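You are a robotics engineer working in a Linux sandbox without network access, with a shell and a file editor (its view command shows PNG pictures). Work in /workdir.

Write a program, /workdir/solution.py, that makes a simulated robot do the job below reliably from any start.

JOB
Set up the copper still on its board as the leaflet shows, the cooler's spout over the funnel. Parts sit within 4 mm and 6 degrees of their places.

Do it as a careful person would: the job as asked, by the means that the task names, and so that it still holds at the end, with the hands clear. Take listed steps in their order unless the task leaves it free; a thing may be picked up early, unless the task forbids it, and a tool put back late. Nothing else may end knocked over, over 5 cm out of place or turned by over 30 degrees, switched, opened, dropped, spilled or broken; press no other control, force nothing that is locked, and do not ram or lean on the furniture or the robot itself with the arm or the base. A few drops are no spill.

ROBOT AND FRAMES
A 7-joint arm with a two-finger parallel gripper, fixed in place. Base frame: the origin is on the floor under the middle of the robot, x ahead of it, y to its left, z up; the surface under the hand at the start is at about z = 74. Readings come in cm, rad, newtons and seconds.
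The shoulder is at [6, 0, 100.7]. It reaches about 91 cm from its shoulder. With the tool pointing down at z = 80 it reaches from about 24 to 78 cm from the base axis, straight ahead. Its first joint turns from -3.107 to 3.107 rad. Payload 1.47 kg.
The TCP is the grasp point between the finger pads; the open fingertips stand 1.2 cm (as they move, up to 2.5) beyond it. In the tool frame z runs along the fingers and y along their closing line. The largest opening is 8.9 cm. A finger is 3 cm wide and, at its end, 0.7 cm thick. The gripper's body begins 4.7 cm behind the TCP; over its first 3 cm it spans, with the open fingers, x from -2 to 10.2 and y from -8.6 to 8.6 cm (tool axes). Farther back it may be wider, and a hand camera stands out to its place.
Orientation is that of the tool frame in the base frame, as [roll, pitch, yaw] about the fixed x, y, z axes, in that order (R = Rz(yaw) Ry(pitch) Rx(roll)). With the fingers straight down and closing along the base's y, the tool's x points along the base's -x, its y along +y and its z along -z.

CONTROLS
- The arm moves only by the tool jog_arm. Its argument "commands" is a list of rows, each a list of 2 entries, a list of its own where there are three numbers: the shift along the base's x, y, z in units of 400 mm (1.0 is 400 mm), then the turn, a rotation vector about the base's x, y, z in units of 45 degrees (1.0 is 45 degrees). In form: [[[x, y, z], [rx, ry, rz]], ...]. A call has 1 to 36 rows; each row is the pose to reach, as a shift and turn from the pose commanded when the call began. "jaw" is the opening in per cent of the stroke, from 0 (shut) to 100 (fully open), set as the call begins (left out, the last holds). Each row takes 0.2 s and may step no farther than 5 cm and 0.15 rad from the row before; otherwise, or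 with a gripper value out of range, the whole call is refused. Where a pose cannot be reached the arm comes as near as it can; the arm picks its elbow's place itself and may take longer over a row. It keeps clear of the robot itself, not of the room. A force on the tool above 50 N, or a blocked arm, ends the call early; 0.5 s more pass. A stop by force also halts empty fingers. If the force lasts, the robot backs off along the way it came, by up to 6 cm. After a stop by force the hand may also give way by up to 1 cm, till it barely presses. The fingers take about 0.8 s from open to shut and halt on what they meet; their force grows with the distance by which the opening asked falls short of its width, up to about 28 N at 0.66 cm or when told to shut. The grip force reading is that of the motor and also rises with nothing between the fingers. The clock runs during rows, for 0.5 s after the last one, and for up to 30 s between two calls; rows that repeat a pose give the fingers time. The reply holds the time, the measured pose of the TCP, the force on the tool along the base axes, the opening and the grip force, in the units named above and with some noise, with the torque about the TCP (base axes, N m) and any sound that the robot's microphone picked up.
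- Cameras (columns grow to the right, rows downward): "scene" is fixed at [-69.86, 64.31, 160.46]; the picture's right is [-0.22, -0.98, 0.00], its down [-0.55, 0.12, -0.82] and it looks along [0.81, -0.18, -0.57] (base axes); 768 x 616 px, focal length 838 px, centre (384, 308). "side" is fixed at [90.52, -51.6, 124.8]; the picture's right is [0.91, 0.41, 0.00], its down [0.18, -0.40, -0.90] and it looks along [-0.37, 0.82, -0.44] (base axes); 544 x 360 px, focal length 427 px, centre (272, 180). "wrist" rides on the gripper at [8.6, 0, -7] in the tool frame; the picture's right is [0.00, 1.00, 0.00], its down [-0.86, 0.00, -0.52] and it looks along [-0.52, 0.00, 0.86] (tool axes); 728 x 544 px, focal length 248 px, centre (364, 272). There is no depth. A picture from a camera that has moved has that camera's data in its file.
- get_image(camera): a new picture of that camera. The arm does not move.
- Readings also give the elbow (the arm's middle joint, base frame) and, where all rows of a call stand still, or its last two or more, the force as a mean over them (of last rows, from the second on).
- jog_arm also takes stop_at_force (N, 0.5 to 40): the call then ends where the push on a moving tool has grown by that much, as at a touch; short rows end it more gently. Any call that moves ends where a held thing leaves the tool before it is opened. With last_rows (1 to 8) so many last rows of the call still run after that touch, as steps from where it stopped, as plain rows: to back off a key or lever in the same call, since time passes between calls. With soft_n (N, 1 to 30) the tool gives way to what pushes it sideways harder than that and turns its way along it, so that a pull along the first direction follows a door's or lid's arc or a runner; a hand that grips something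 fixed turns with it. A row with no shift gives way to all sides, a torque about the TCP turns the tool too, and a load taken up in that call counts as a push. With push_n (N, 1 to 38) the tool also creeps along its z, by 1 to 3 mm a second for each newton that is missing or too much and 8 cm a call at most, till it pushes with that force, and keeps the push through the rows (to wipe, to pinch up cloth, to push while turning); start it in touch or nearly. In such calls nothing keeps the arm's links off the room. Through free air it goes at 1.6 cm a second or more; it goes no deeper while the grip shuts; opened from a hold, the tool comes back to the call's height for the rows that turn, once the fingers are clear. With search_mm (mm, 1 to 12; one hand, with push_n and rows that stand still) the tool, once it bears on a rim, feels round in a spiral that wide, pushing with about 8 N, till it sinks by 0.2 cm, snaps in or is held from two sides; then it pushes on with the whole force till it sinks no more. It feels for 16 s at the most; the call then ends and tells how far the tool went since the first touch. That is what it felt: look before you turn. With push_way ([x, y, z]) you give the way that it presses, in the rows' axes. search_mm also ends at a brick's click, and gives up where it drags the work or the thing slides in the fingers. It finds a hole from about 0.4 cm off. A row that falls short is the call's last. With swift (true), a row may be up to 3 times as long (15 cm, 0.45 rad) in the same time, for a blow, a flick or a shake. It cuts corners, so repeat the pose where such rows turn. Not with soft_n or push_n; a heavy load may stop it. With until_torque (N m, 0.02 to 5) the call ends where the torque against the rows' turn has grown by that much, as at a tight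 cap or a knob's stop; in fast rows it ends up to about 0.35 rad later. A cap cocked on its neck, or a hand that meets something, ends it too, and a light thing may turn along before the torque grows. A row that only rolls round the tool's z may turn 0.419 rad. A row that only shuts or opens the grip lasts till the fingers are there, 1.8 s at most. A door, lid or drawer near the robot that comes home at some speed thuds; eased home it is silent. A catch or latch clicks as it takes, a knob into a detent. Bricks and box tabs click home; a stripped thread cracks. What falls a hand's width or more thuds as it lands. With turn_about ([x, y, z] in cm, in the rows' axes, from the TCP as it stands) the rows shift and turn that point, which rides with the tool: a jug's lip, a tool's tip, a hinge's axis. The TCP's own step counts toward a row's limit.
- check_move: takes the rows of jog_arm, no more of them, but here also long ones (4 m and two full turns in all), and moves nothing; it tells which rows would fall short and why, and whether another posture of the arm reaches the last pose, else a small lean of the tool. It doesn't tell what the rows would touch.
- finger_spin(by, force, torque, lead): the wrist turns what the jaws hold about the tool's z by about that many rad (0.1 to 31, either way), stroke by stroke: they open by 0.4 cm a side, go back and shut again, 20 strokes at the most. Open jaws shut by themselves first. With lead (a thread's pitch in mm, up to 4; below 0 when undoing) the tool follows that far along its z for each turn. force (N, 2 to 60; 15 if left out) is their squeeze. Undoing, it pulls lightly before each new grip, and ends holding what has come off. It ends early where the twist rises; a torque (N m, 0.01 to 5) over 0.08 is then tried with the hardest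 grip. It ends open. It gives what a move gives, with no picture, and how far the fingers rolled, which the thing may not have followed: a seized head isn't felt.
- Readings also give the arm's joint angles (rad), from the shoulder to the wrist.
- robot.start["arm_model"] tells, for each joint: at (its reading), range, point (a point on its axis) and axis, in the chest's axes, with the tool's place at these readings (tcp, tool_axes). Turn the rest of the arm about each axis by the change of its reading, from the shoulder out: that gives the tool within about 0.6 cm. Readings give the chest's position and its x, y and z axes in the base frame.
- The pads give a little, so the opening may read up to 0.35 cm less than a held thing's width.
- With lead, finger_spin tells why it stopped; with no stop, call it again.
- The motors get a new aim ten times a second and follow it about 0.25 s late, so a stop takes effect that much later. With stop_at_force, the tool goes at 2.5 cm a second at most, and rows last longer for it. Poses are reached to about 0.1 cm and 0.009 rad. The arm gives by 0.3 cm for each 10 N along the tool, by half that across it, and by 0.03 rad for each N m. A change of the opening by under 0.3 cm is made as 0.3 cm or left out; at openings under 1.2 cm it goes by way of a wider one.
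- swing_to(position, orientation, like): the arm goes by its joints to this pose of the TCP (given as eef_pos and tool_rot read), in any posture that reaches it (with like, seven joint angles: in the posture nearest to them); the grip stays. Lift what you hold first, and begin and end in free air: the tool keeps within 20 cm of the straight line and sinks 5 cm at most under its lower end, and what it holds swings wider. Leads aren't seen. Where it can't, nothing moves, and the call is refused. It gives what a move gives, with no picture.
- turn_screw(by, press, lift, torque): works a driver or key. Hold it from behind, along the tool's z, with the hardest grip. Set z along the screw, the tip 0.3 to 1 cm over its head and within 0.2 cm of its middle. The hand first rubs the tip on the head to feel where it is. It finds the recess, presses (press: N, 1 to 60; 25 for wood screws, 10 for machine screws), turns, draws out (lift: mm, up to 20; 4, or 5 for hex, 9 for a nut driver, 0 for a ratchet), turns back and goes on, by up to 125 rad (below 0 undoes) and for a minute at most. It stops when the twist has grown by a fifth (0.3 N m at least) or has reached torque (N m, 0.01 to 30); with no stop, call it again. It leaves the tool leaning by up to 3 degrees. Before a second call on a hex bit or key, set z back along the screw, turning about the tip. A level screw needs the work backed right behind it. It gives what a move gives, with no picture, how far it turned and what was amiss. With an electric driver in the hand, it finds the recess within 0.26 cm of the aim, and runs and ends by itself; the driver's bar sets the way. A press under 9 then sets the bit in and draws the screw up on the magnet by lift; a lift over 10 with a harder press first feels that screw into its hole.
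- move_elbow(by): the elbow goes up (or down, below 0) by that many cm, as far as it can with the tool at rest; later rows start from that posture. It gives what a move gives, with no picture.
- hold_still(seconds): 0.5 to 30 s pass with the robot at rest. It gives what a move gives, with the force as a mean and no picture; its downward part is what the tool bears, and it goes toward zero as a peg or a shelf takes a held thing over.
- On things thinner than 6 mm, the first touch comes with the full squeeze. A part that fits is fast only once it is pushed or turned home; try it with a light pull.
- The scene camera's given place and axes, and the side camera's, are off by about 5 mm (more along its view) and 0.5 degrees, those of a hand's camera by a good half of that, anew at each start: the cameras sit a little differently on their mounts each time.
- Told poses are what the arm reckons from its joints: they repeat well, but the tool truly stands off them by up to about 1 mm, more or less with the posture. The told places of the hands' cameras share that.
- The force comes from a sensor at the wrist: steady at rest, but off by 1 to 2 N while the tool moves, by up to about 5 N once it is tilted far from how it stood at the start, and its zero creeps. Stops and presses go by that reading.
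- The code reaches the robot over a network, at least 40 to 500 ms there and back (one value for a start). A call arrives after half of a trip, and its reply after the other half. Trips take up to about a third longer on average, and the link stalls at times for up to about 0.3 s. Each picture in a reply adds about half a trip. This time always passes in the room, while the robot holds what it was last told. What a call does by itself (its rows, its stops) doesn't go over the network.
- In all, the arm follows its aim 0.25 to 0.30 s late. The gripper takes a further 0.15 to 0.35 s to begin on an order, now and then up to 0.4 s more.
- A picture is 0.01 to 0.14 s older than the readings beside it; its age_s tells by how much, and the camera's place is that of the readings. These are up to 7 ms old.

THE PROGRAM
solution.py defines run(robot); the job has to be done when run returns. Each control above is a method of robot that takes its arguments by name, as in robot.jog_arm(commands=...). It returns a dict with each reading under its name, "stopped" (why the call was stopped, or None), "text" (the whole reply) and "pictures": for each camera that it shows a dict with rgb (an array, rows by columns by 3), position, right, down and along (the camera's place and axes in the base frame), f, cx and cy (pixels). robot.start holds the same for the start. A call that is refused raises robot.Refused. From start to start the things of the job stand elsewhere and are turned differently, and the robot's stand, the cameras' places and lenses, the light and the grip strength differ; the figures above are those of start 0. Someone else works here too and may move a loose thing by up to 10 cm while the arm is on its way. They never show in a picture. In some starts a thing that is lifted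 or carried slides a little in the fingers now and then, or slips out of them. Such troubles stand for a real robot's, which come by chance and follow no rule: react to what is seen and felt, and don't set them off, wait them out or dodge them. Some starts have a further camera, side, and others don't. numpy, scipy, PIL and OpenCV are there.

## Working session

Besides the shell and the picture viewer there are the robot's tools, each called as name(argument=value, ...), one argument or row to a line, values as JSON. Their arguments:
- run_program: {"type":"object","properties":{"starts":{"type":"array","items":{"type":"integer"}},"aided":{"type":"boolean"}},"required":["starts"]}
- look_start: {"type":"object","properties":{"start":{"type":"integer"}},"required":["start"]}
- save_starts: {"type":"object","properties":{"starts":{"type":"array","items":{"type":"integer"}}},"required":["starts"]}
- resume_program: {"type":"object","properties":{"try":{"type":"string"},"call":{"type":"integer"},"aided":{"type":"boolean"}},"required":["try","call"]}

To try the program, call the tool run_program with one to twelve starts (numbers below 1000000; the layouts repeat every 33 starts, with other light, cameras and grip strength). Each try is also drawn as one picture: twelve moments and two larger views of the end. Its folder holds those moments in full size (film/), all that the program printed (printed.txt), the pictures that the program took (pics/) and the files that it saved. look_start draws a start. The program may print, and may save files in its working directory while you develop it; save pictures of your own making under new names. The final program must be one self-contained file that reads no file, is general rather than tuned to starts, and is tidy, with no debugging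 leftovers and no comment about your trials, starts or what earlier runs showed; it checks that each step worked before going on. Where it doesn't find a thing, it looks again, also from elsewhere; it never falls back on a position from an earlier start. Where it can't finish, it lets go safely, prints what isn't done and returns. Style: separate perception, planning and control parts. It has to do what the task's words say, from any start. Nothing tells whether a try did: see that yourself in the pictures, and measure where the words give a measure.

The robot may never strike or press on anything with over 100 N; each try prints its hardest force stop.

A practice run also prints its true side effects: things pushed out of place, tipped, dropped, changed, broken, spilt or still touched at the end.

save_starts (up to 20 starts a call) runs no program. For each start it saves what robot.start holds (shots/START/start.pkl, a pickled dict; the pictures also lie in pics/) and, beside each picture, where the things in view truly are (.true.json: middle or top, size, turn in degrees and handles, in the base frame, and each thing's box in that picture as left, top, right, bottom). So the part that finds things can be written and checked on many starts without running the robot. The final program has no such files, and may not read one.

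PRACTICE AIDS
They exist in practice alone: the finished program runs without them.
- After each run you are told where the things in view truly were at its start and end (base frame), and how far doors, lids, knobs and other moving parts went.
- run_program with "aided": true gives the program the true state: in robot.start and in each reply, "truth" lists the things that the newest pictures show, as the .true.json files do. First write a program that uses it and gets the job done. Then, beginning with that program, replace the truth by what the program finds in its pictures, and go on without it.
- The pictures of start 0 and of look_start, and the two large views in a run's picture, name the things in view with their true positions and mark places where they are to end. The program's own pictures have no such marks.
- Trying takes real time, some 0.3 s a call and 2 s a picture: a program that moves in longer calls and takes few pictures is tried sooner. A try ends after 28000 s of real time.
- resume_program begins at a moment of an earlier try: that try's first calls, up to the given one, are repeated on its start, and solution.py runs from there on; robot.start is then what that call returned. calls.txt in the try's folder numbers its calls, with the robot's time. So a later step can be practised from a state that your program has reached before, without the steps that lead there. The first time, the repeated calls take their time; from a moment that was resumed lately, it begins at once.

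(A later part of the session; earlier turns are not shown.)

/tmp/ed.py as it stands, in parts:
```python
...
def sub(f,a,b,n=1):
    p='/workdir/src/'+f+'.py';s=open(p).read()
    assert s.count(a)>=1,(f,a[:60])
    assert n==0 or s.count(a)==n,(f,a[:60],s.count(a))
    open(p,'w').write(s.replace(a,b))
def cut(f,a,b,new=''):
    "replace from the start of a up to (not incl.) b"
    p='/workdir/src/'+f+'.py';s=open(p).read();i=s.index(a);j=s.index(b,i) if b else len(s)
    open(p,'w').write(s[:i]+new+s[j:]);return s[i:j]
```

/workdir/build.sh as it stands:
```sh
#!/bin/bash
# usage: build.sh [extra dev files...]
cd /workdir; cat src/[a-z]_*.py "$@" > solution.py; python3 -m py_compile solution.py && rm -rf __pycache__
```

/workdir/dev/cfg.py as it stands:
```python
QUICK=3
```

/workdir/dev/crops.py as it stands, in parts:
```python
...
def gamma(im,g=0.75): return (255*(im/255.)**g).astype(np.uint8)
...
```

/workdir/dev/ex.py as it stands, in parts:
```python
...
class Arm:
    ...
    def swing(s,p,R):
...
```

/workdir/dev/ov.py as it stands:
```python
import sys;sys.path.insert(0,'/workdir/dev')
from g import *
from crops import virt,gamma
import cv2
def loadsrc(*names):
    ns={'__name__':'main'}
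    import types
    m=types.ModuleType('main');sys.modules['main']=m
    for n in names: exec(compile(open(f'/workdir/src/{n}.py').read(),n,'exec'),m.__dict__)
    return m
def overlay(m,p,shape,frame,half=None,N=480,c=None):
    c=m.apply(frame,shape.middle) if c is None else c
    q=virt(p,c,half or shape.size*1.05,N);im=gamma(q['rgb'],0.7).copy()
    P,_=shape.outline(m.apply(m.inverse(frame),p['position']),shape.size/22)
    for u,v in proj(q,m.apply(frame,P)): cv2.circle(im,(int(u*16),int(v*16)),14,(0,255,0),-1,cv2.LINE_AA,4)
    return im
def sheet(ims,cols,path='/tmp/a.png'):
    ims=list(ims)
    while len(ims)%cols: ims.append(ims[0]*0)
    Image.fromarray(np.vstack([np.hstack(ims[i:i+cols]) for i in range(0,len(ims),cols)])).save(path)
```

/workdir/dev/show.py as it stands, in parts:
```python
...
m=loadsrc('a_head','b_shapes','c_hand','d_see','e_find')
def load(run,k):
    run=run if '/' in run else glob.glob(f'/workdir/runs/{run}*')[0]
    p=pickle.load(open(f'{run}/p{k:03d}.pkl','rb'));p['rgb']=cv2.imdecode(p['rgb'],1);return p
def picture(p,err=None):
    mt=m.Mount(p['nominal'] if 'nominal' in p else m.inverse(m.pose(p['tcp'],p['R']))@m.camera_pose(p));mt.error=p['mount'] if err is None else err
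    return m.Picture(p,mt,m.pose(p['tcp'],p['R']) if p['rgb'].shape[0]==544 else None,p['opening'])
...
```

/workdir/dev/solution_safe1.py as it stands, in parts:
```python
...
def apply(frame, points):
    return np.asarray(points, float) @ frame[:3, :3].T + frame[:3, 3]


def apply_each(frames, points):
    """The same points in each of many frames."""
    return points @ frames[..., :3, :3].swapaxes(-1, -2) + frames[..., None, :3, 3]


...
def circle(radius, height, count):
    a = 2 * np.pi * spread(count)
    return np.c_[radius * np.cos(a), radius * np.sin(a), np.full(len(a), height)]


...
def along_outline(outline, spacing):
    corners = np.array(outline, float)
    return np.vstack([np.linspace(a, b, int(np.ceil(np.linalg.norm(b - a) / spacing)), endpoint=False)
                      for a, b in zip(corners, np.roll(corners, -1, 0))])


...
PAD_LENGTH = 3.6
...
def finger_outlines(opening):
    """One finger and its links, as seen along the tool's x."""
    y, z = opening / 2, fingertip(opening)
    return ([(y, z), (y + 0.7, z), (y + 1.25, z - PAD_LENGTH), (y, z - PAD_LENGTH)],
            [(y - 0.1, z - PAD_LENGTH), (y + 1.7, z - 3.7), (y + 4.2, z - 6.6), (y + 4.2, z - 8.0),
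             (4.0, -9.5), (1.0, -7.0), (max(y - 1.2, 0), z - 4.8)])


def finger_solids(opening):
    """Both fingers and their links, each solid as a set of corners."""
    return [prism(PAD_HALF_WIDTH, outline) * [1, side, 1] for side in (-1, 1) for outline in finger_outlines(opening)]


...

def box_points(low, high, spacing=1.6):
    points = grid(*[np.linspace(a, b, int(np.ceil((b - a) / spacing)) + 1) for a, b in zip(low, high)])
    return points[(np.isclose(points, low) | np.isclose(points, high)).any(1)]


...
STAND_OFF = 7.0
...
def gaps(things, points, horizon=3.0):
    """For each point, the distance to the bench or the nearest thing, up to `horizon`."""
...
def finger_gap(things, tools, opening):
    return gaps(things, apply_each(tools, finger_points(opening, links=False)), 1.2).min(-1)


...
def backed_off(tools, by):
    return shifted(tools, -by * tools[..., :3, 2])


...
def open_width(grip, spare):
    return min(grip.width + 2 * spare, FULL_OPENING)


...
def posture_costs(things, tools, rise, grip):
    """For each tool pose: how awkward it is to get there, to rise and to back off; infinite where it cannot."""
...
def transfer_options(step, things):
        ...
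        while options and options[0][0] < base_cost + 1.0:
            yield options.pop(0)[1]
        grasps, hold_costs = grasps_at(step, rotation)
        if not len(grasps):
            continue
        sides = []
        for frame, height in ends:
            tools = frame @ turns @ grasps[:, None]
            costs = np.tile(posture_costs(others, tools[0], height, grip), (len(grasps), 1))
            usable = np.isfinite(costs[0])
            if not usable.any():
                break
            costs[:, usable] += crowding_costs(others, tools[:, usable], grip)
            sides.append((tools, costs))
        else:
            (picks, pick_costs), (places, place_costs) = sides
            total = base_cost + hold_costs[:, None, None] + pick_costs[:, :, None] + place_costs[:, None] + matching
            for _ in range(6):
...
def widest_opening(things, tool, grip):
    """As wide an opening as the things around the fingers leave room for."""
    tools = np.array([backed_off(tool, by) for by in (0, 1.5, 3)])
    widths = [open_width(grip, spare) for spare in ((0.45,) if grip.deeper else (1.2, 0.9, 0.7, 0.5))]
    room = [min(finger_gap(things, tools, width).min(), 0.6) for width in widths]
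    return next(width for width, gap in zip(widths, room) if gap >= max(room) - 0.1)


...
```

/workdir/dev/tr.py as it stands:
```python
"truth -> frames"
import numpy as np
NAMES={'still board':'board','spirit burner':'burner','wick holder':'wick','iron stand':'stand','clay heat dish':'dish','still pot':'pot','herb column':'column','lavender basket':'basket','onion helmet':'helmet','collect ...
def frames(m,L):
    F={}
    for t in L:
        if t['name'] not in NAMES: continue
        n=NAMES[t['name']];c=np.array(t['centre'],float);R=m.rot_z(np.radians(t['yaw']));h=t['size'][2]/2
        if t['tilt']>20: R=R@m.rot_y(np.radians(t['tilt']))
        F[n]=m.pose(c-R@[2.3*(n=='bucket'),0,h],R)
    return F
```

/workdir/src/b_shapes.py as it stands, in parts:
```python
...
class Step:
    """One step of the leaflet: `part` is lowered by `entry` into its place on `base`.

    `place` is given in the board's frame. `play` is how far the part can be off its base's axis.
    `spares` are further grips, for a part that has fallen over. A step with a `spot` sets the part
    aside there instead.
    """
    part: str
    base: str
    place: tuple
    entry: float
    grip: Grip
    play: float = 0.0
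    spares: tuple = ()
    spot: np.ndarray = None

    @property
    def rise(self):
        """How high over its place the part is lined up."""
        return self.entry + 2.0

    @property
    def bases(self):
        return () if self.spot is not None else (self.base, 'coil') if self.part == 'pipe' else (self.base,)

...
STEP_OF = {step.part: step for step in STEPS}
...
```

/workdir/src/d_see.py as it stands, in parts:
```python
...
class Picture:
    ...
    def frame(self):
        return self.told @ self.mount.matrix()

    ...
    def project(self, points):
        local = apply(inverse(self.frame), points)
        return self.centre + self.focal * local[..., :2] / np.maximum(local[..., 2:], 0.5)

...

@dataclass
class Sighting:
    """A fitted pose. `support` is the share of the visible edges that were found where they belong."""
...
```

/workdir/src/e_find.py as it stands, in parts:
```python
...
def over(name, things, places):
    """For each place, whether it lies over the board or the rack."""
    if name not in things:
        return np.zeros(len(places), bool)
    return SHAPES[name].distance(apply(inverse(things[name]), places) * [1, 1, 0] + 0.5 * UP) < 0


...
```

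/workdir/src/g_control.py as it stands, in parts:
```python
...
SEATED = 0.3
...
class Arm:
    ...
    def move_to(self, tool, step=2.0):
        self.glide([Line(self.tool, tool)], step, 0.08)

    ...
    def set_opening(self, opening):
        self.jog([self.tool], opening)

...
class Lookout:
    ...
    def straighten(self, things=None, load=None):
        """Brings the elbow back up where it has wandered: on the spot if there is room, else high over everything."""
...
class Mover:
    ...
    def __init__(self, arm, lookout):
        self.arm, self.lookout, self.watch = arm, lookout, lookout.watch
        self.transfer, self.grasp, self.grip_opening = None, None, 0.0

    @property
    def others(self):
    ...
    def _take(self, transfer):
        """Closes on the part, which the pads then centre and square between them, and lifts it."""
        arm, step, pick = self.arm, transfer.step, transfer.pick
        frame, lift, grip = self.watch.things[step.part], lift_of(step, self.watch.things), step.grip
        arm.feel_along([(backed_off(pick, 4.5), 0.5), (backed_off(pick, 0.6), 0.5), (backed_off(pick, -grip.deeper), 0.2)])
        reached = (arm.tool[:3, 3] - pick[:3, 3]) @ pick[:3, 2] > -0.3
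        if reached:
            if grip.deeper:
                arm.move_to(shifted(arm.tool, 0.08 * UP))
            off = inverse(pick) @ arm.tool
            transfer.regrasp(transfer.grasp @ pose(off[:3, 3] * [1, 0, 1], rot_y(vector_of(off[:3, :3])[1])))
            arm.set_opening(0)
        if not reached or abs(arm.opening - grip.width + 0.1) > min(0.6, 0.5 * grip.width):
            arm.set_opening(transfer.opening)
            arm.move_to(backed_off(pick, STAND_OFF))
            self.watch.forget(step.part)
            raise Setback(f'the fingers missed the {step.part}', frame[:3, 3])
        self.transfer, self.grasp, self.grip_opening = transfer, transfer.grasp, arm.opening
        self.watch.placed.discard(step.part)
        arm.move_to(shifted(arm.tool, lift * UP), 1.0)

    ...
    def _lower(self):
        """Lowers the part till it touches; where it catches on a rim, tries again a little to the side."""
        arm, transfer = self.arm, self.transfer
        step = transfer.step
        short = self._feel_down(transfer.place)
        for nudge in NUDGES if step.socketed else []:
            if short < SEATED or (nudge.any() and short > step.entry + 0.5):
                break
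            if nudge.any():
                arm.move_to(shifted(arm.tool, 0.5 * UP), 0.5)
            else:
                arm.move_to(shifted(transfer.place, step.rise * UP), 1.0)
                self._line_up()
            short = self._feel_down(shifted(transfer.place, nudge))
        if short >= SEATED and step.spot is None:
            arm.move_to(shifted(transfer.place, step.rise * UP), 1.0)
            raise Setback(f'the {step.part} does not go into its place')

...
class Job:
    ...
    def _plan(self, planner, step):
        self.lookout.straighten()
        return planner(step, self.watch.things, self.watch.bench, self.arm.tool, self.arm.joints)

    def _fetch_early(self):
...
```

```bash
cd /workdir; cat dev/raw.py; cat dev/show.py; awk '/== funnel/{c++} c>=1' runs/029_start343/log.txt | cut -c1-200 | head -90
```

```text
"raw.py RUN x,y,z,half pic pic ... : crops round a point from a clean run's pics"
import sys,json,glob;sys.path.insert(0,'/workdir/dev')
from ov import *
R=glob.glob('/workdir/runs/%s*'%sys.argv[1])[0];*c,half=map(float,sys.argv[2].split(','));ims=[];N=320
for k in sys.argv[3:]:
    j=json.load(open(f'{R}/pics/{int(k):03d}_wrist.json'));im=cv2.imread(f'{R}/pics/{int(k):03d}_wrist.png')[...,::-1]
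    d=np.array(c)-j['position'];z=d@j['along'];u=j['cx']+j['f']*(d@j['right'])/z;v=j['cy']+j['f']*(d@j['down'])/z;s=N/2/(half*j['f']/z)
    o=gamma(cv2.warpAffine(np.ascontiguousarray(im),np.array([[s,0,N/2-s*u],[0,s,N/2-s*v]]),(N,N),flags=cv2.INTER_CUBIC),.7).copy();cv2.putText(o,k,(4,N-6),0,.5,(255,255,0));ims.append(o)
sheet(ims,min(4,len(ims)))
"usage: show.py RUN pic[:name[:half]] ...  (name -> zoom + overlay of believed pose)"
import sys;sys.path.insert(0,'/workdir/dev')
from ov import *
import tr
m=loadsrc('a_head','b_shapes','c_hand','d_see','e_find')
def load(run,k):
    run=run if '/' in run else glob.glob(f'/workdir/runs/{run}*')[0]
    p=pickle.load(open(f'{run}/p{k:03d}.pkl','rb'));p['rgb']=cv2.imdecode(p['rgb'],1);return p
def picture(p,err=None):
    mt=m.Mount(p['nominal'] if 'nominal' in p else m.inverse(m.pose(p['tcp'],p['R']))@m.camera_pose(p));mt.error=p['mount'] if err is None else err
    return m.Picture(p,mt,m.pose(p['tcp'],p['R']) if p['rgb'].shape[0]==544 else None,p['opening'])
def zoom(P,name,fr,half=None,N=420,others=()):
    sh=m.SHAPES[name];c=m.apply(fr,sh.middle);uv=P.project(c[None])[0]
    h=(half or sh.size*1.15)*P.focal/((c-P.eye)@P.frame[:3,2]);s=N/2/h
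    A=np.array([[s,0,N/2-s*uv[0]],[0,s,N/2-s*uv[1]]])
    im=gamma(cv2.warpAffine(P.rgb,A,(N,N),flags=cv2.INTER_CUBIC),.7).copy()
    pts,nr=m.visible_edges(P,sh,fr,others);off,st=m.match_edges(P,pts,nr,2)
    for (u,v),o,t in zip(P.project(pts)@A[:,:2].T+A[:,2],off,st): cv2.circle(im,(int(u*16),int(v*16)),17,(0,255,0) if t>.3 and abs(o)<1 else (255,0,255),-1,cv2.LINE_AA,4)
    return im
if __name__=='__main__':
    ims=[]
    for a in sys.argv[2:]:
        a=a.split(':');p=load(sys.argv[1],int(a[0]));P=picture(p)
        if len(a)==1: im=np.zeros((420,420,3),np.uint8);im[:314]=gamma(cv2.resize(P.rgb,(420,314),interpolation=cv2.INTER_AREA),.8)
        else:
            n=a[1].rstrip('!')
            if a[1].endswith('!'): fr=m.shifted(tr.frames(m,p['truth'])[n],[0,0,0])
            else:
                try: fr=load(sys.argv[1],int(a[0])+1)['things'][n]
                except FileNotFoundError: fr=p['things'][n]
            im=zoom(P,n,fr,float(a[2]) if len(a)>2 else None)
        cv2.putText(im,':'.join(a),(4,412),0,.5,(255,255,0));ims.append(im)
    sheet(ims,min(4,len(ims)))
== funnel call 199 1268s tilt 52 [-0.36 31.2  77.24  2.06  0.02  0.24] [-0.69 62.67 83.82  0.11 -0.   -0.91] q3 0.3
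  call 200 jog_arm {'jaw': 76.6} -> [35.12 -9.27 84.  ] F [-0.3 -0.1 -0.4] open 6.85 0.0  q [-0.71 -0.44  0.58  2.85 -0.01  0.62 -1.87]
 [pic 54 call 201 1300s]
  follow funnel sc 1.06 sup 0.95 n 147 moved [0.01 0.04 0.  ] 0.5deg err [0.01 0.1  0.06] lean 66.4/66
  call 202 jog_arm {'stop_at_force': 4.0} -> [ 35.28 -10.81  77.29] F [-0.5  0.1 -0.5] open 6.85 0.0 
  call 203 jog_arm {'jaw': 0.0} -> [ 35.2  -10.83  77.27] F [-0.3  0.  -0.4] open 4.05 24.7  q [-1.09 -0.14  0.83  2.86 -0.45  0.33 -1.54]
 [pic 55 call 207 1353s]
  in_hand funnel sc 0.78 sup 0.78 n 94 moved [-0.02  0.02 -0.13] 0.1deg err [0.01 0.04 0.  ] lean 0.4/3
  settle flask sc 0.00 sup 0.00 n 0 moved [0. 0. 0.] 0.0deg err [ 0.09 -0.04 -0.01] lean 0.0/0
  call 208 jog_arm {'stop_at_force': 3.0} -> [ 54.22 -39.97  85.37] F [-0.2  0.1 -0.4] open 4.05 25.3 stopped in row 10: the force on the tool changed by as much 
  call 209 jog_arm {'stop_at_force': 3.0} -> [ 54.26 -39.97  85.42] F [0.  0.2 0.1] open 4.05 24.5 stopped in row 4: the force on the tool changed by as much a
  touch short 1.43 [-0.   -0.06  1.43]
!! jam funnel 1.43 [call 209 pic 56]
 [pic 56 call 211 1374s]
  in_hand funnel sc 0.98 sup 0.98 n 89 moved [ 0.51 -0.35  0.08] 11.8deg err [ 0.17 -0.13  0.07] lean 11.9/3
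  settle flask sc 0.10 sup 0.10 n 8 moved [ 0. -0.  0.] 0.0deg err [-0.01 -0.04 -0.01] lean 0.0/0
 [pic 57 call 213 1380s]
  in_hand funnel sc 0.99 sup 0.99 n 90 moved [ 0.53 -0.36 -0.06] 12.0deg err [ 0.2  -0.11  0.08] lean 0.3/9
  settle flask sc 0.00 sup 0.00 n 0 moved [0. 0. 0.] 0.0deg err [-0.01 -0.04 -0.01] lean 0.0/0
  call 214 jog_arm {'stop_at_force': 3.0} -> [ 54.42 -39.99  85.59] F [-0.1  0.3  0.2] open 4.05 25.0 stopped in row 8: the force on the tool changed by as much a
  call 215 jog_arm {'stop_at_force': 3.0} -> [ 54.45 -40.03  85.58] F [ 0.4 -0.2  0.3] open 4.05 25.0 stopped in row 4: the force on the tool changed by as much a
  touch short 1.54 [-0.02 -0.01  1.54]
!! jam funnel 1.54 [call 215 pic 58]
  call 217 jog_arm {'stop_at_force': 3.0} -> [ 54.61 -39.89  85.6 ] F [ 0.1  0.3 -0.3] open 4.05 24.8 stopped in row 5: the force on the tool changed by as much a
  call 218 jog_arm {'stop_at_force': 3.0} -> [ 54.63 -39.94  85.58] F [ 0.1 -0.3  0.2] open 4.05 24.6 stopped in row 4: the force on the tool changed by as much a
  touch short 1.54 [-0.03 -0.03  1.54]
!! jam funnel 1.54 [call 218 pic 58]
  call 220 jog_arm {'stop_at_force': 3.0} -> [ 54.5  -39.8   85.62] F [-0.1 -0.3  0.3] open 4.05 24.7 stopped in row 6: the force on the tool changed by as much a
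  call 221 jog_arm {'stop_at_force': 3.0} -> [ 54.52 -39.8   85.63] F [ 0.2 -0.1  0.5] open 4.05 25.0 stopped in row 4: the force on the tool changed by as much a
  touch short 1.59 [0.05 0.   1.59]
!! jam funnel 1.59 [call 221 pic 58]
  call 223 jog_arm {'stop_at_force': 3.0} -> [ 54.28 -39.94  85.6 ] F [0.5 0.  0.1] open 4.05 24.7 stopped in row 6: the force on the tool changed by as much a
  call 224 jog_arm {'stop_at_force': 3.0} -> [ 54.31 -39.94  85.59] F [0.2 0.  0.3] open 4.05 24.5 stopped in row 4: the force on the tool changed by as much a
  touch short 1.55 [ 0.03 -0.03  1.55]
!! jam funnel 1.55 [call 224 pic 58]
  call 226 jog_arm {'stop_at_force': 3.0} -> [ 54.25 -40.18  85.65] F [0.  0.3 0.4] open 4.05 24.8 stopped in row 5: the force on the tool changed by as much a
  call 227 jog_arm {'stop_at_force': 3.0} -> [ 54.34 -40.09  85.61] F [0.2 0.2 0.3] open 4.05 24.6 stopped in row 4: the force on the tool changed by as much a
  touch short 1.57 [0.06 0.04 1.57]
!! jam funnel 1.57 [call 227 pic 58]
  call 229 jog_arm {'stop_at_force': 3.0} -> [ 54.56 -40.22  85.55] F [0.  0.4 0.3] open 4.05 24.8 stopped in row 7: the force on the tool changed by as much a
  call 230 jog_arm {'stop_at_force': 3.0} -> [ 54.57 -40.23  85.55] F [0.4 0.2 0.4] open 4.05 24.9 stopped in row 4: the force on the tool changed by as much a
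  touch short 1.51 [0.1  0.01 1.51]
!! jam funnel 1.51 [call 230 pic 58]
  call 232 jog_arm {'stop_at_force': 3.0} -> [ 54.71 -40.15  84.28] F [0.4 0.  0.6] open 4.05 24.6 stopped in row 15: the force on the tool changed by as much 
  touch short 0.24 [ 0.05 -0.02  0.24]
  call 233 jog_arm {'jaw': 76.6} -> [ 54.66 -40.08  84.32] F [0.1 0.3 0. ] open 6.8 0.0  q [-1.21  0.67  0.8   1.83  1.67 -0.38 -1.95]
 [pic 58 call 235 1487s]
  at_seat funnel sc 1.12 sup 0.97 n 137 moved [-0.28  0.17  0.01] 0.0deg err [ 0.04  0.01 -0.01] lean 0.0/0
  PLACED funnel misfit 0.17 [ 0.02 -0.12  0.01] TRUE [ 0.04 -0.28 -0.  ] 0
  call 236 jog_arm {'stop_at_force': 8.0} -> [ 50.68 -37.42 107.49] F [ 0.   0.2 -0.2] open 6.8 0.0 
  call 237 jog_arm {'stop_at_force': 8.0} -> [ 50.4  -37.23 120.09] F [ 0.1  0.4 -0.2] open 6.8 0.1 
  call 238 swing_to {} -> [ 38.24 -27.   120.02] F [-0.1  0.2 -0.4] open 6.8 0.0  q [-0.68 -0.37 -0.01  1.83 -0.01  1.38  0.01]
  planned 36s
== pedestal call 238 1525s tilt 20 [-0.73 77.01 82.63 -0.06 -0.   -0.35] [-0.57 58.94 84.18 -0.01 -0.   -0.35] q3 -0.0
  call 239 jog_arm {'jaw': 100.0} -> [ 61.69 -49.56  89.12] F [-0.1  0.2  0. ] open 8.88 0.1  q [-0.69  0.8  -0.05  1.22  0.02  0.78  0.06]
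 [pic 59 call 240 1531s]
  follow pedestal sc 1.06 sup 0.96 n 188 moved [-0.01 -0.01 -0.04] 0.0deg err [-0.05 -0.05 -0.  ] lean 0.0/0
  call 241 jog_arm {'stop_at_force': 4.0} -> [ 63.5 -51.3  82.6] F [-0.2  0.2 -0.2] open 8.88 0.0 
  call 242 jog_arm {'jaw': 0.0} -> [ 63.52 -51.26  82.65] F [-0.1  0.3 -0.1] open 7.95 24.6  q [-0.7   1.   -0.05  1.04  0.03  0.76  0.05]
 [pic 60 call 245 1550s]
  in_hand pedestal sc 0.90 sup 0.90 n 333 moved [-0.01 -0.03 -0.07] 0.2deg err [-0.07 -0.03  0.03] lean 0.2/0
  settle board sc 0.81 sup 0.81 n 247 moved [-0.02 -0.02 -0.  ] 0.0deg err [-0.04 -0.02 -0.02] lean 0.0/0 dyaw -0.4
  call 246 jog_arm {'stop_at_force': 3.0} -> [ 55.75 -31.8   84.27] F [-0.1  0.3  0. ] open 7.95 24.6 stopped in row 15: the force on the tool changed by as much 
  touch short 0.02 [ 0.04 -0.05  0.02]
  call 247 jog_arm {'jaw': 100.0} -> [ 55.75 -31.79  84.27] F [-0.1  0.3 -0.3] open 8.88 0.1  q [-0.6   0.37  0.03  2.07 -0.04  0.36  0.04]
 [pic 61 call 249 1564s]
  at_seat pedestal sc 1.02 sup 0.92 n 186 moved [ 0.02 -0.   -0.  ] 0.0deg err [ 0.01  0.04 -0.02] lean 0.0/0
  PLACED pedestal misfit 0.20 [ 0.05  0.06 -0.  ] TRUE [ 0.11 -0.03  0.  ] 0
== bucket call 249 1565s tilt 5 [-0.9  65.91 82.95 -0.2  -0.08 -0.  ] [-0.49 58.06 93.1   0.17 -0.08 -0.  ] q3 0.0
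  call 250 jog_arm {'jaw': 34.9} -> [ 47.39 -51.51  89.9 ] F [-0.6  0.1 -0.4] open 3.05 0.1  q [-0.78  0.77 -0.15  1.13  0.02  1.27  0.21]
 [pic 62 call 251 1573s]
  follow bucket sc 1.04 sup 0.94 n 294 moved [-0.   -0.03 -0.02] 0.0deg err [0.04 0.04 0.02] lean 0.0/0 dyaw -0.1
  call 252 jog_arm {'stop_at_force': 4.0} -> [ 46.95 -51.64  82.93] F [-0.4  0.  -0.2] open 3.05 0.0 
  call 253 jog_arm {'jaw': 0.0} -> [ 46.92 -51.67  82.97] F [-1.4 -0.5  0.2] open 0.55 24.4  q [-0.78  0.81 -0.15  1.26  0.04  1.09  0.2 ]
 [pic 63 call 256 1595s]
  in_hand bucket sc 0.91 sup 0.91 n 266 moved [ 0.08  0.22 -0.09] 1.2deg err [-0.01  0.03  0.05] lean 0.9/1 dyaw 0.0
  settle pedestal sc 0.72 sup 0.72 n 162 moved [-0.04  0.    0.  ] 0.0deg err [-0.04  0.04 -0.02] lean 0.0/0
  call 257 jog_arm {'stop_at_force': 3.0} -> [ 56.98 -27.63  93.16] F [-0.1 -0.1 -2.1] open 0.55 24.5 stopped in row 15: the force on the tool changed by as much 
  touch short 0.04 [-0.   -0.01  0.04]
  call 258 jog_arm {'jaw': 34.9} -> [ 56.98 -27.63  93.16] F [-0.4 -0.1 -0.4] open 3.08 0.0  q [-0.52  0.38  0.07  1.65 -0.14  1.1  -0.08]
 [pic 64 call 260 1611s]
  at_seat bucket sc 0.95 sup 0.86 n 291 moved [-0.03 -0.08  0.01] 0.1deg err [ 0.   -0.05 -0.01] lean 0.0/0 dyaw -0.3
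 [pic 65 call 262 1615s]
 [pic 66 call 264 1620s]
 [pic 67 call 266 1627s]
  at_seat bucket sc 1.06 sup 0.86 n 863 moved [-0.01 -0.07  0.03] 0.3deg err [ 0.02 -0.03  0.01] lean 0.0/0 dyaw -0.1
  PLACED bucket misfit 0.21 [0.13 0.01 0.03] TRUE [ 0.12 -0.11  0.  ] 0
== coil call 266 1631s tilt 0 [-1.23 59.11 86.01 -0.08 -0.    0.  ] [-0.57 58.98 97.27 -0.01 -0.   -0.  ] q3 -0.2
  call 267 jog_arm {'jaw': 52.9} -> [ 25.71 -55.74  92.95] F [-0.4 -0.1 -0.4] open 4.67 0.0  q [-1.06  0.45 -0.21  1.57  0.1   1.14  0.01]
 [pic 68 call 268 1639s]
```

```bash
cd /workdir; ls runs/029_start336/film; python3 dev/show.py 029_start336 56 60 57 58; grep "stop_at_force': 4.0" runs/029_start336/log.txt | tail -9 | cut -c1-150
```

```text
00_0s.png
01_24s.png
02_84s.png
03_120s.png
04_169s.png
05_220s.png
06_275s.png
07_347s.png
08_433s.png
09_540s.png
10_674s.png
11_795s.png
  call 181 jog_arm {'stop_at_force': 4.0} -> [ 47.9  -60.83  84.98] F [0.  0.  0.2] open 3.63 0.0 
  call 196 jog_arm {'stop_at_force': 4.0} -> [ 44.67 -11.63  79.8 ] F [-0.4 -0.2  0.5] open 5.61 0.0 stopped in row 12: the force on the tool changed 
  call 213 jog_arm {'stop_at_force': 4.0} -> [ 44.66 -11.65  79.75] F [-0.6  0.2  0.5] open 5.61 0.2 stopped in row 13: the force on the tool changed 
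  call 232 jog_arm {'stop_at_force': 4.0} -> [ 44.74 -11.66  79.81] F [-1.3 -0.3  0.9] open 5.61 0.1 stopped in row 12: the force on the tool changed 
  call 251 jog_arm {'stop_at_force': 4.0} -> [ 44.73 -11.67  81.8 ] F [ 0.  -0.2 -0.6] open 5.61 0.0 stopped in row 8: the force on the tool changed b
  call 270 jog_arm {'stop_at_force': 4.0} -> [ 44.61 -11.59  79.74] F [ 0.1 -0.4  0.1] open 5.61 0.1 stopped in row 12: the force on the tool changed 
  call 287 jog_arm {'stop_at_force': 4.0} -> [ 44.6  -11.67  79.67] F [ 0.   0.  -0.4] open 5.61 0.0 stopped in row 13: the force on the tool changed 
  call 305 jog_arm {'stop_at_force': 4.0} -> [ 44.68 -11.62  79.85] F [0.2 0.1 0.1] open 5.61 0.2 stopped in row 12: the force on the tool changed by 
  call 324 jog_arm {'stop_at_force': 4.0} -> [ 44.71 -11.6   79.83] F [ 0.   0.  -0.3] open 5.61 0.0 stopped in row 12: the force on the tool changed 
```

View /tmp/a.png

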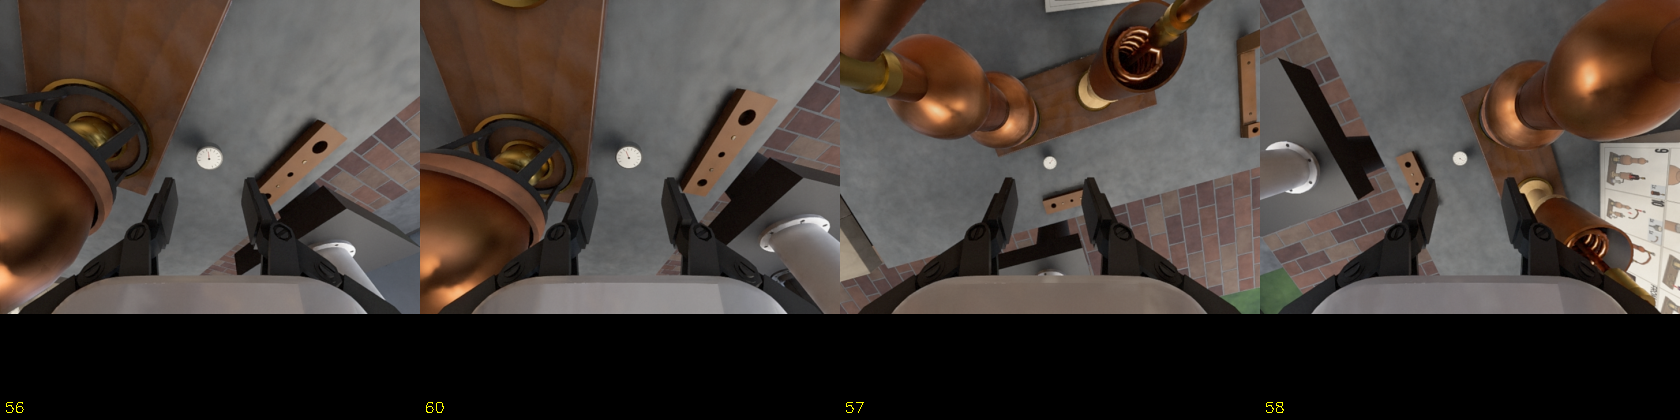

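View /workdir/runs/029_start336/film.png

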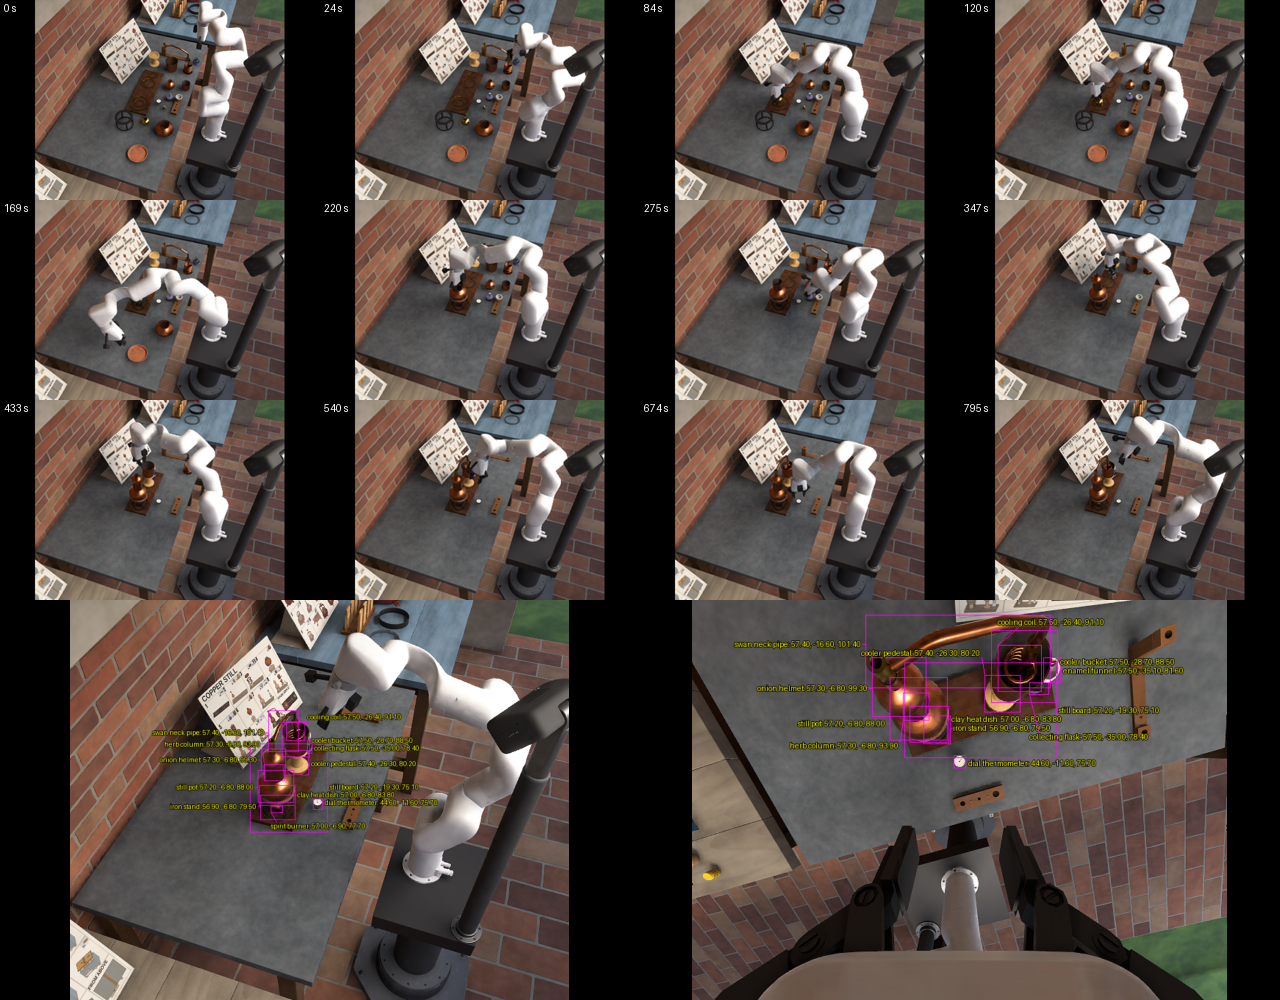

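```bash
cd /workdir; cat > dev/t24.py <<'E'
from show import *
ims=[]
import glob
want=[8.8,5.6,3.1,1.1]
got={}
for R in ['029_start336','029_start343']:
  for k in range(10,60):
    p=load(R,k)
    for w in want:
        if abs(p['opening']-w)<.3 and w not in got and p['tcp'][2]<92: got[w]=p
for w in want:
    p=got[w];P=picture(p);im=gamma(P.rgb,.45).copy()
    y=p['opening']/2;a=np.arcsin((y-.9)/5.5)
    for c in m.finger_solids(p['opening']):
        uv=np.round(P.project(m.apply(P.tool,c))).astype(np.int32);cv2.polylines(im,[cv2.convexHull(uv)],True,(255,255,0),1)
    for s in(-1,1):
        for x in (0.8,1.5):
            u,v=P.project(m.apply(P.tool,[[x,s*(3.5+5.55*np.sin(a+.465)),-9.1+5.55*np.cos(a+.465)]]))[0];cv2.circle(im,(int(u),int(v)),3,(255,0,0),-1)
    ims.append(im[250:])
cv2.imwrite('/tmp/a.png',np.vstack([np.hstack(ims[:2]),np.hstack(ims[2:])])[...,::-1])
E
cd dev; python3 t24.py
```

```text
(no output)
```

View /tmp/a.png

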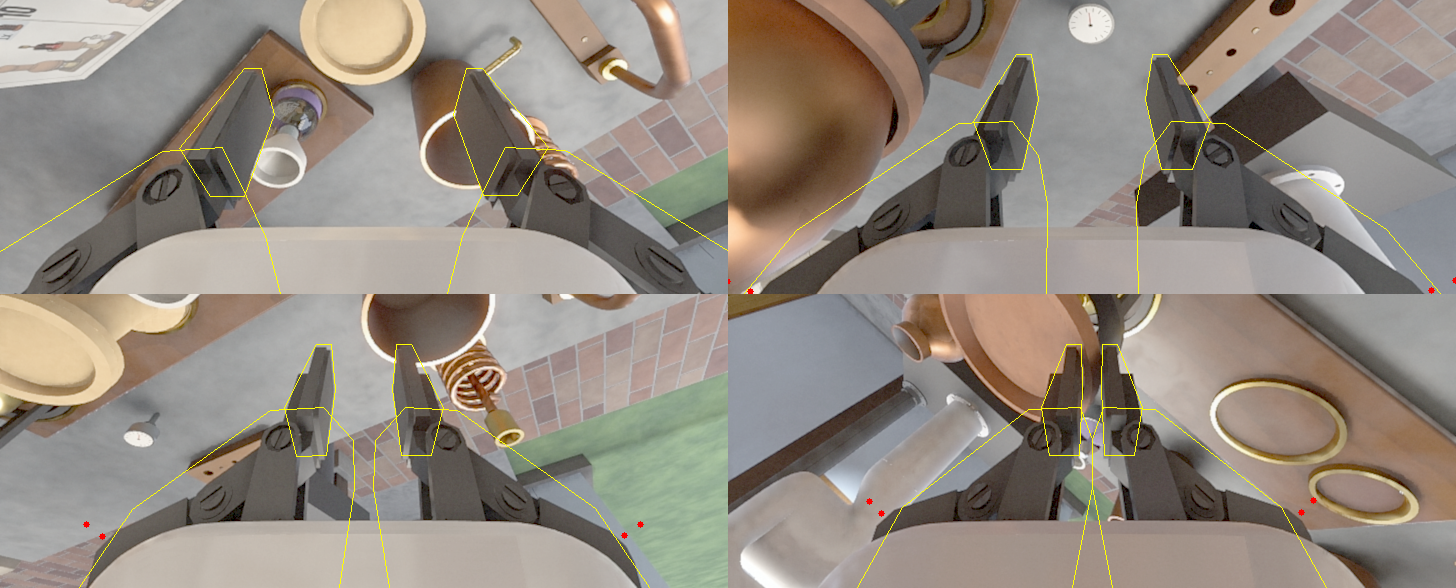

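```bash
cd /workdir; cp -r src dev/src_bak8; cat dev/ed.py; cat dev/tplan.py; cat > /tmp/e1.py <<'E'
import sys;sys.path.insert(0,'/workdir/dev')
from ed import sub,cut
sub('c_hand','''def fingertip(opening):
    """How far beyond the TCP the fingers end; they swing on links as they close."""
    return float(np.sqrt(5.5 ** 2 - (opening / 2 - 0.9) ** 2) - 3.0)
''','''def link_angle(opening):
    """How far from the tool's z the links stand on which the fingers swing."""
    return float(np.arcsin((opening / 2 - 0.9) / LINK_LENGTH))


def fingertip(opening):
    """How far beyond the TCP the fingers end."""
    return LINK_LENGTH * np.cos(link_angle(opening)) - 3.0
''')
sub('c_hand','PAD_LENGTH = 3.6\n','PAD_LENGTH = 3.6\nLINK_LENGTH = 5.5\nLINK_PIVOT = np.array([3.5, -9.1])\n')
sub('c_hand','''    y, z = opening / 2, fingertip(opening)
    return ([(y, z), (y + 0.7, z), (y + 1.25, z - PAD_LENGTH), (y, z - PAD_LENGTH)],
            [(y - 0.1, z - PAD_LENGTH), (y + 1.7, z - 3.7), (y + 4.2, z - 6.6), (y + 4.2, z - 8.0),
             (4.0, -9.5), (1.0, -7.0), (max(y - 1.2, 0), z - 4.8)])
''','''    y, z, angle = opening / 2, fingertip(opening), link_angle(opening)
    knuckle = [LINK_PIVOT + radius * np.array([np.sin(angle + bulge), np.cos(angle + bulge)])
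               for radius, bulge in ((5.6, 0.465), (4.4, 0.65))]
    return ([(y, z), (y + 0.7, z), (y + 1.25, z - PAD_LENGTH), (y, z - PAD_LENGTH)],
            [(y - 0.1, z - PAD_LENGTH), (y + 1.7, z - 3.7), *knuckle, (4.2, -9.5), (1.0, -7.0),
             (max(y - 1.2, 0), z - 4.8)])
''')
E
python3 /tmp/e1.py; grep -n "finger_points" src/*.py
```

```text
import re
def sub(f,a,b,n=1):
    p='/workdir/src/'+f+'.py';s=open(p).read()
    assert s.count(a)>=1,(f,a[:60])
    assert n==0 or s.count(a)==n,(f,a[:60],s.count(a))
    open(p,'w').write(s.replace(a,b))
def cut(f,a,b,new=''):
    "replace from the start of a up to (not incl.) b"
    p='/workdir/src/'+f+'.py';s=open(p).read();i=s.index(a);j=s.index(b,i) if b else len(s)
    open(p,'w').write(s[:i]+new+s[j:]);return s[i:j]
import sys,time;sys.path.insert(0,'/workdir/dev')
from ov import *
from tr import frames
np.set_printoptions(suppress=True,linewidth=200,precision=2)
m=loadsrc('a_head','b_shapes','c_hand','d_see','e_find','f_plan')
import os;ONLY=os.environ.get("ONLY")
for s in map(int,sys.argv[1:]):
    F=frames(m,truth(s).values());F['cradle']=F['pipe'].copy()
    for n in F:
        if m.lean_of(F[n])>0.1: F[n]=m.pose([*F[n][:2,3],74])
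    pts=np.array([f[:3,3] for f in F.values()]);bench=m.outline_of((pts[:,None]+m.circle(6,0,8)).reshape(-1,3))
    b=F['board'];az=m.heading(b[:3,3]-m.SHOULDER);tool=m.from_polar([az,48,106,0,0,-.5]);q=m.usual_joints(tool[None])[0][0]
    out=[];T0=time.time()
    def do(tr):
        global tool,q
        F[tr.step.part]=tr.goal;tool=m.backed_off(tr.place,7);q=m.usual_joints(tool[None])[0][0]
        th=np.degrees(np.arccos(-tr.grasp[2,2]))*(1 if tr.grasp[2,0]>-1e-6 else -1)
        if abs(th)>1 or tr.step.spot is not None: out.append('%s%s:%d'%(tr.step.part[:4],'-ASIDE' if tr.step.spot is not None else '',round(th)))
    for st in m.STEPS[::-1] if not ONLY else []:
        tr=m.plan_early(st,F,bench,tool,q) if st.part in F else None
        if tr: do(tr)
    out.append('(%d)'%(time.time()-T0))
    for st in m.STEPS:
        if ONLY and st.part not in ONLY: F[st.part]=b@m.pose(st.place);continue
        if st.part not in F: out.append(st.part+':absent');F[st.part]=b@m.pose(st.place);continue
        for _ in range(4):
            tr=m.plan_next(st,F,bench,tool,q)
            if tr is None: out.append(st.part+':FAIL');F[st.part]=b@m.pose(st.place);break
            do(tr)
            if tr.step.part==st.part and tr.step.spot is None: break
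    print(s,round(time.time()-T0),' '.join(out),flush=True)
src/c_hand.py:56:def finger_points(opening, links=True):
src/f_plan.py:31:    return gaps(things, apply_each(tools, finger_points(opening, links=False)), 1.2).min(-1)
src/f_plan.py:43:    points = finger_points(opening) if load is None else np.vstack([finger_points(opening), load])
src/f_plan.py:122:    hand = np.vstack([finger_points(opening), BODY_POINTS] + ([] if load is None else [load]))
src/f_plan.py:191:    fingers = finger_points(grip.width)
src/f_plan.py:193:                      finger_points(open_width(grip, 0.9)), BODY_POINTS])
src/f_plan.py:208:    gap = np.minimum(gap, gaps(things, apply_each(marks, finger_points(grip.width)[-60:])).min(1) + 1.0)
```

```bash
cd /workdir; cat > /tmp/e2.py <<'E'
import sys;sys.path.insert(0,'/workdir/dev')
from ed import sub,cut
cut('c_hand','def finger_points(','def box_points','''def on_both_sides(outline, spacing, xs):
    points = [(x, y, z) for x in xs for y, z in along_outline(outline, spacing)]
    return np.vstack([points, np.multiply(points, [1, -1, 1])])


def pad_points(opening):
    """Points on the surface of the fingers' ends, in the tool frame."""
    return on_both_sides(finger_outlines(opening)[0], 0.95, (-1.5, -0.5, 0.5, 1.5))


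def link_points(opening):
    return on_both_sides(finger_outlines(opening)[1], 1.6, (-1.5, 0, 1.5))


def finger_points(opening):
    return np.vstack([pad_points(opening), link_points(opening)])


''')
sub('f_plan','finger_points(opening, links=False)','pad_points(opening)')
sub('f_plan','''    gap = np.minimum(gap, gaps(things, apply_each(marks, finger_points(grip.width)[-60:])).min(1) + 1.0)
''','''    gap = np.minimum(gap, gaps(things, apply_each(marks, link_points(open_width(grip, 0.5)))).min(1) + 0.7)
''')
sub('f_plan','''    room = [min(finger_gap(things, tools, width).min(), 0.6) for width in widths]
''','''    room = [min(gaps(things, apply_each(tools, finger_points(width))).min(), 0.6) for width in widths]
''')
sub('f_plan','''@dataclass
class Transfer:''','''def shunning_costs(tools, shunned):
    """A cost for tool poses like those in which the hand was blocked, whichever way round it was."""
    costs = np.zeros(len(tools))
    for other in shunned:
        alike = np.abs(tools[:, :3, 1] @ other[:3, 1]) * (tools[:, :3, 2] @ other[:3, 2])
        costs += 10 * np.maximum(0, alike - 0.8) * (np.linalg.norm(tools[:, :3, 3] - other[:3, 3], axis=1) < 3)
    return costs


@dataclass
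class Transfer:''')
sub('f_plan','''            costs = np.tile(posture_costs(others, tools[0], height, grip), (len(grasps), 1))
''','''            costs = posture_costs(others, tools[0], height, grip) + shunning_costs(tools[0], step.shunned)
            costs = np.tile(costs, (len(grasps), 1))
''')
sub('b_shapes','''    `spares` are further grips, for a part that has fallen over. A step with a `spot` sets the part
    aside there instead.
''','''    `spares` are further grips, for a part that has fallen over. A step with a `spot` sets the part
    aside there instead. `shunned` are tool poses in which the hand has been blocked.
''')
sub('b_shapes','''    spot: np.ndarray = None
''','''    spot: np.ndarray = None
    shunned: tuple = ()
''')
sub('g_control','''        self.transfer, self.grasp, self.grip_opening = None, None, 0.0
''','''        self.transfer, self.grasp, self.grip_opening = None, None, 0.0
        self.blocked = {part: () for part in STEP_OF}
''')
sub('g_control','''            arm.set_opening(transfer.opening)
            arm.move_to(backed_off(pick, STAND_OFF))
''','''            self.blocked[step.part] += (pick,)
            arm.set_opening(transfer.opening)
            arm.move_to(backed_off(pick, STAND_OFF))
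''')
sub('g_control','''        if short >= SEATED and step.spot is None:
''','''        if short >= SEATED and step.spot is None:
            self.blocked[step.part] += (transfer.place,)
''')
sub('g_control','''        self.lookout.straighten()
        return planner(step, self''','''        self.lookout.straighten()
        step = replace(step, shunned=self.mover.blocked[step.part])
        return planner(step, self''')
E
python3 /tmp/e2.py; cd dev; (OMP_NUM_THREADS=1 python3 tplan.py $(seq 0 2 32) > /tmp/tp0.txt 2>&1 &  OMP_NUM_THREADS=1 python3 tplan.py $(seq 1 2 31) > /tmp/tp1.txt 2>&1; wait); sort -n /tmp/tp0.txt /tmp/tp1.txt
```

```text
0 16 (3) stan:30 dish:27 helm:10 pede:10 buck:5 pipe:10 ther:10
1 21 (2) wick:10 stan:3 dish:27 pede:30 buck:5 pipe:18
2 17 (4) stan:10 dish:27 flas:10 funn:10 pede:38 buck:5 coil:10 pipe:31 ther:10
3 33 (12) stan:3 dish:27 helm:10 flas:10 funn:10 pede:52 buck:5 coil:20 pipe:42 ther:10
4 38 (4) burn:20 wick:10 stan:10 dish:27 pot:20 colu:20 bask:38 helm:38 funn:10 pede:38 buck:5 coil:20 pipe:54 ther:30
5 27 (8) stan:3 dish:27 pede:10 buck:5
6 22 (2) stan:3 dish:27 pede:10 buck:5 pipe:15
7 21 (3) stan:3 dish:27 pede:30 buck:5 pipe:18
8 26 (9) stan:3 dish:27 buck:5
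9 19 (4) stan:3 dish:27 colu:10 bask:10 helm:10 flas:10 funn:10 pede:45 buck:5 coil:10 pipe:25 ther:20
10 20 (3) stan:3 dish:27 pede:30 buck:5 pipe:18
11 17 (3) stan:10 dish:27 flas:10 funn:10 pede:38 buck:5 coil:10 pipe:31 ther:10
12 21 (5) wick:10 stan:20 dish:27 pot:10 colu:10 bask:10 helm:10 flas:10 funn:10 pede:45 buck:5 coil:20 pipe:31 ther:20
13 18 (1) stan:3 dish:27 pede:20 buck:5 pipe:15
14 15 (2) stan:3 dish:27 pede:20 buck:5 coil:10 pipe:18 ther:10
15 19 (2) stan:3 dish:27 buck:5 pipe:15
16 19 (3) stan:3 dish:27 bask:10 helm:10 flas:10 pede:30 buck:5 pipe:15 ther:10
17 22 (3) stan:3 dish:27 funn:-10 pede:10 buck:5 coil:30 pipe:10
18 27 (7) stan:3 dish:27 pede:20 buck:5 coil:20 pipe:46
19 21 (3) stan:3 dish:27 pede:30 buck:5 pipe:15
20 19 (2) stan:3 dish:27 pede:30 buck:5 coil:10 pipe:15 ther:10
21 22 (3) stan:3 dish:27 pede:10 buck:5
22 23 (6) stan:20 dish:27 helm:10 pede:20 buck:5 coil:10 pipe:18 ther:10
23 25 (3) stan:3 dish:27 flas:10 funn:-10 buck:5 pipe:-10
24 18 (2) stan:3 dish:27 pede:10 buck:5 coil:10
25 36 (13) stan:3 dish:27 bask:10 pede:30 buck:5 pipe:18
26 16 (2) stan:3 dish:27 pede:45 buck:5 pipe:31
27 22 (4) stan:3 dish:27 pede:10 buck:5 pipe:10
28 22 (3) stan:3 dish:27 flas:30 buck:5 pipe:15
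29 20 (3) stan:3 dish:27 pede:38 buck:5 pipe:18
30 29 (6) stan:3 dish:27 pot:10 colu:10 bask:10 helm:20 pede:30 buck:5 coil:45 pipe:30 ther:20
31 20 (3) stan:3 dish:27 pede:30 buck:5 pipe:18 ther:10
32 29 pede-ASIDE:52 (10) burn:10 wick:-10 stan:3 dish:27 pot:20 colu:20 bask:20 helm:38 buck:5 pipe:54 ther:30
```

```bash
cd /workdir; ./build.sh dev/hooks.py dev/cfg.py dev/extra.py
```

```text
(no output)
```

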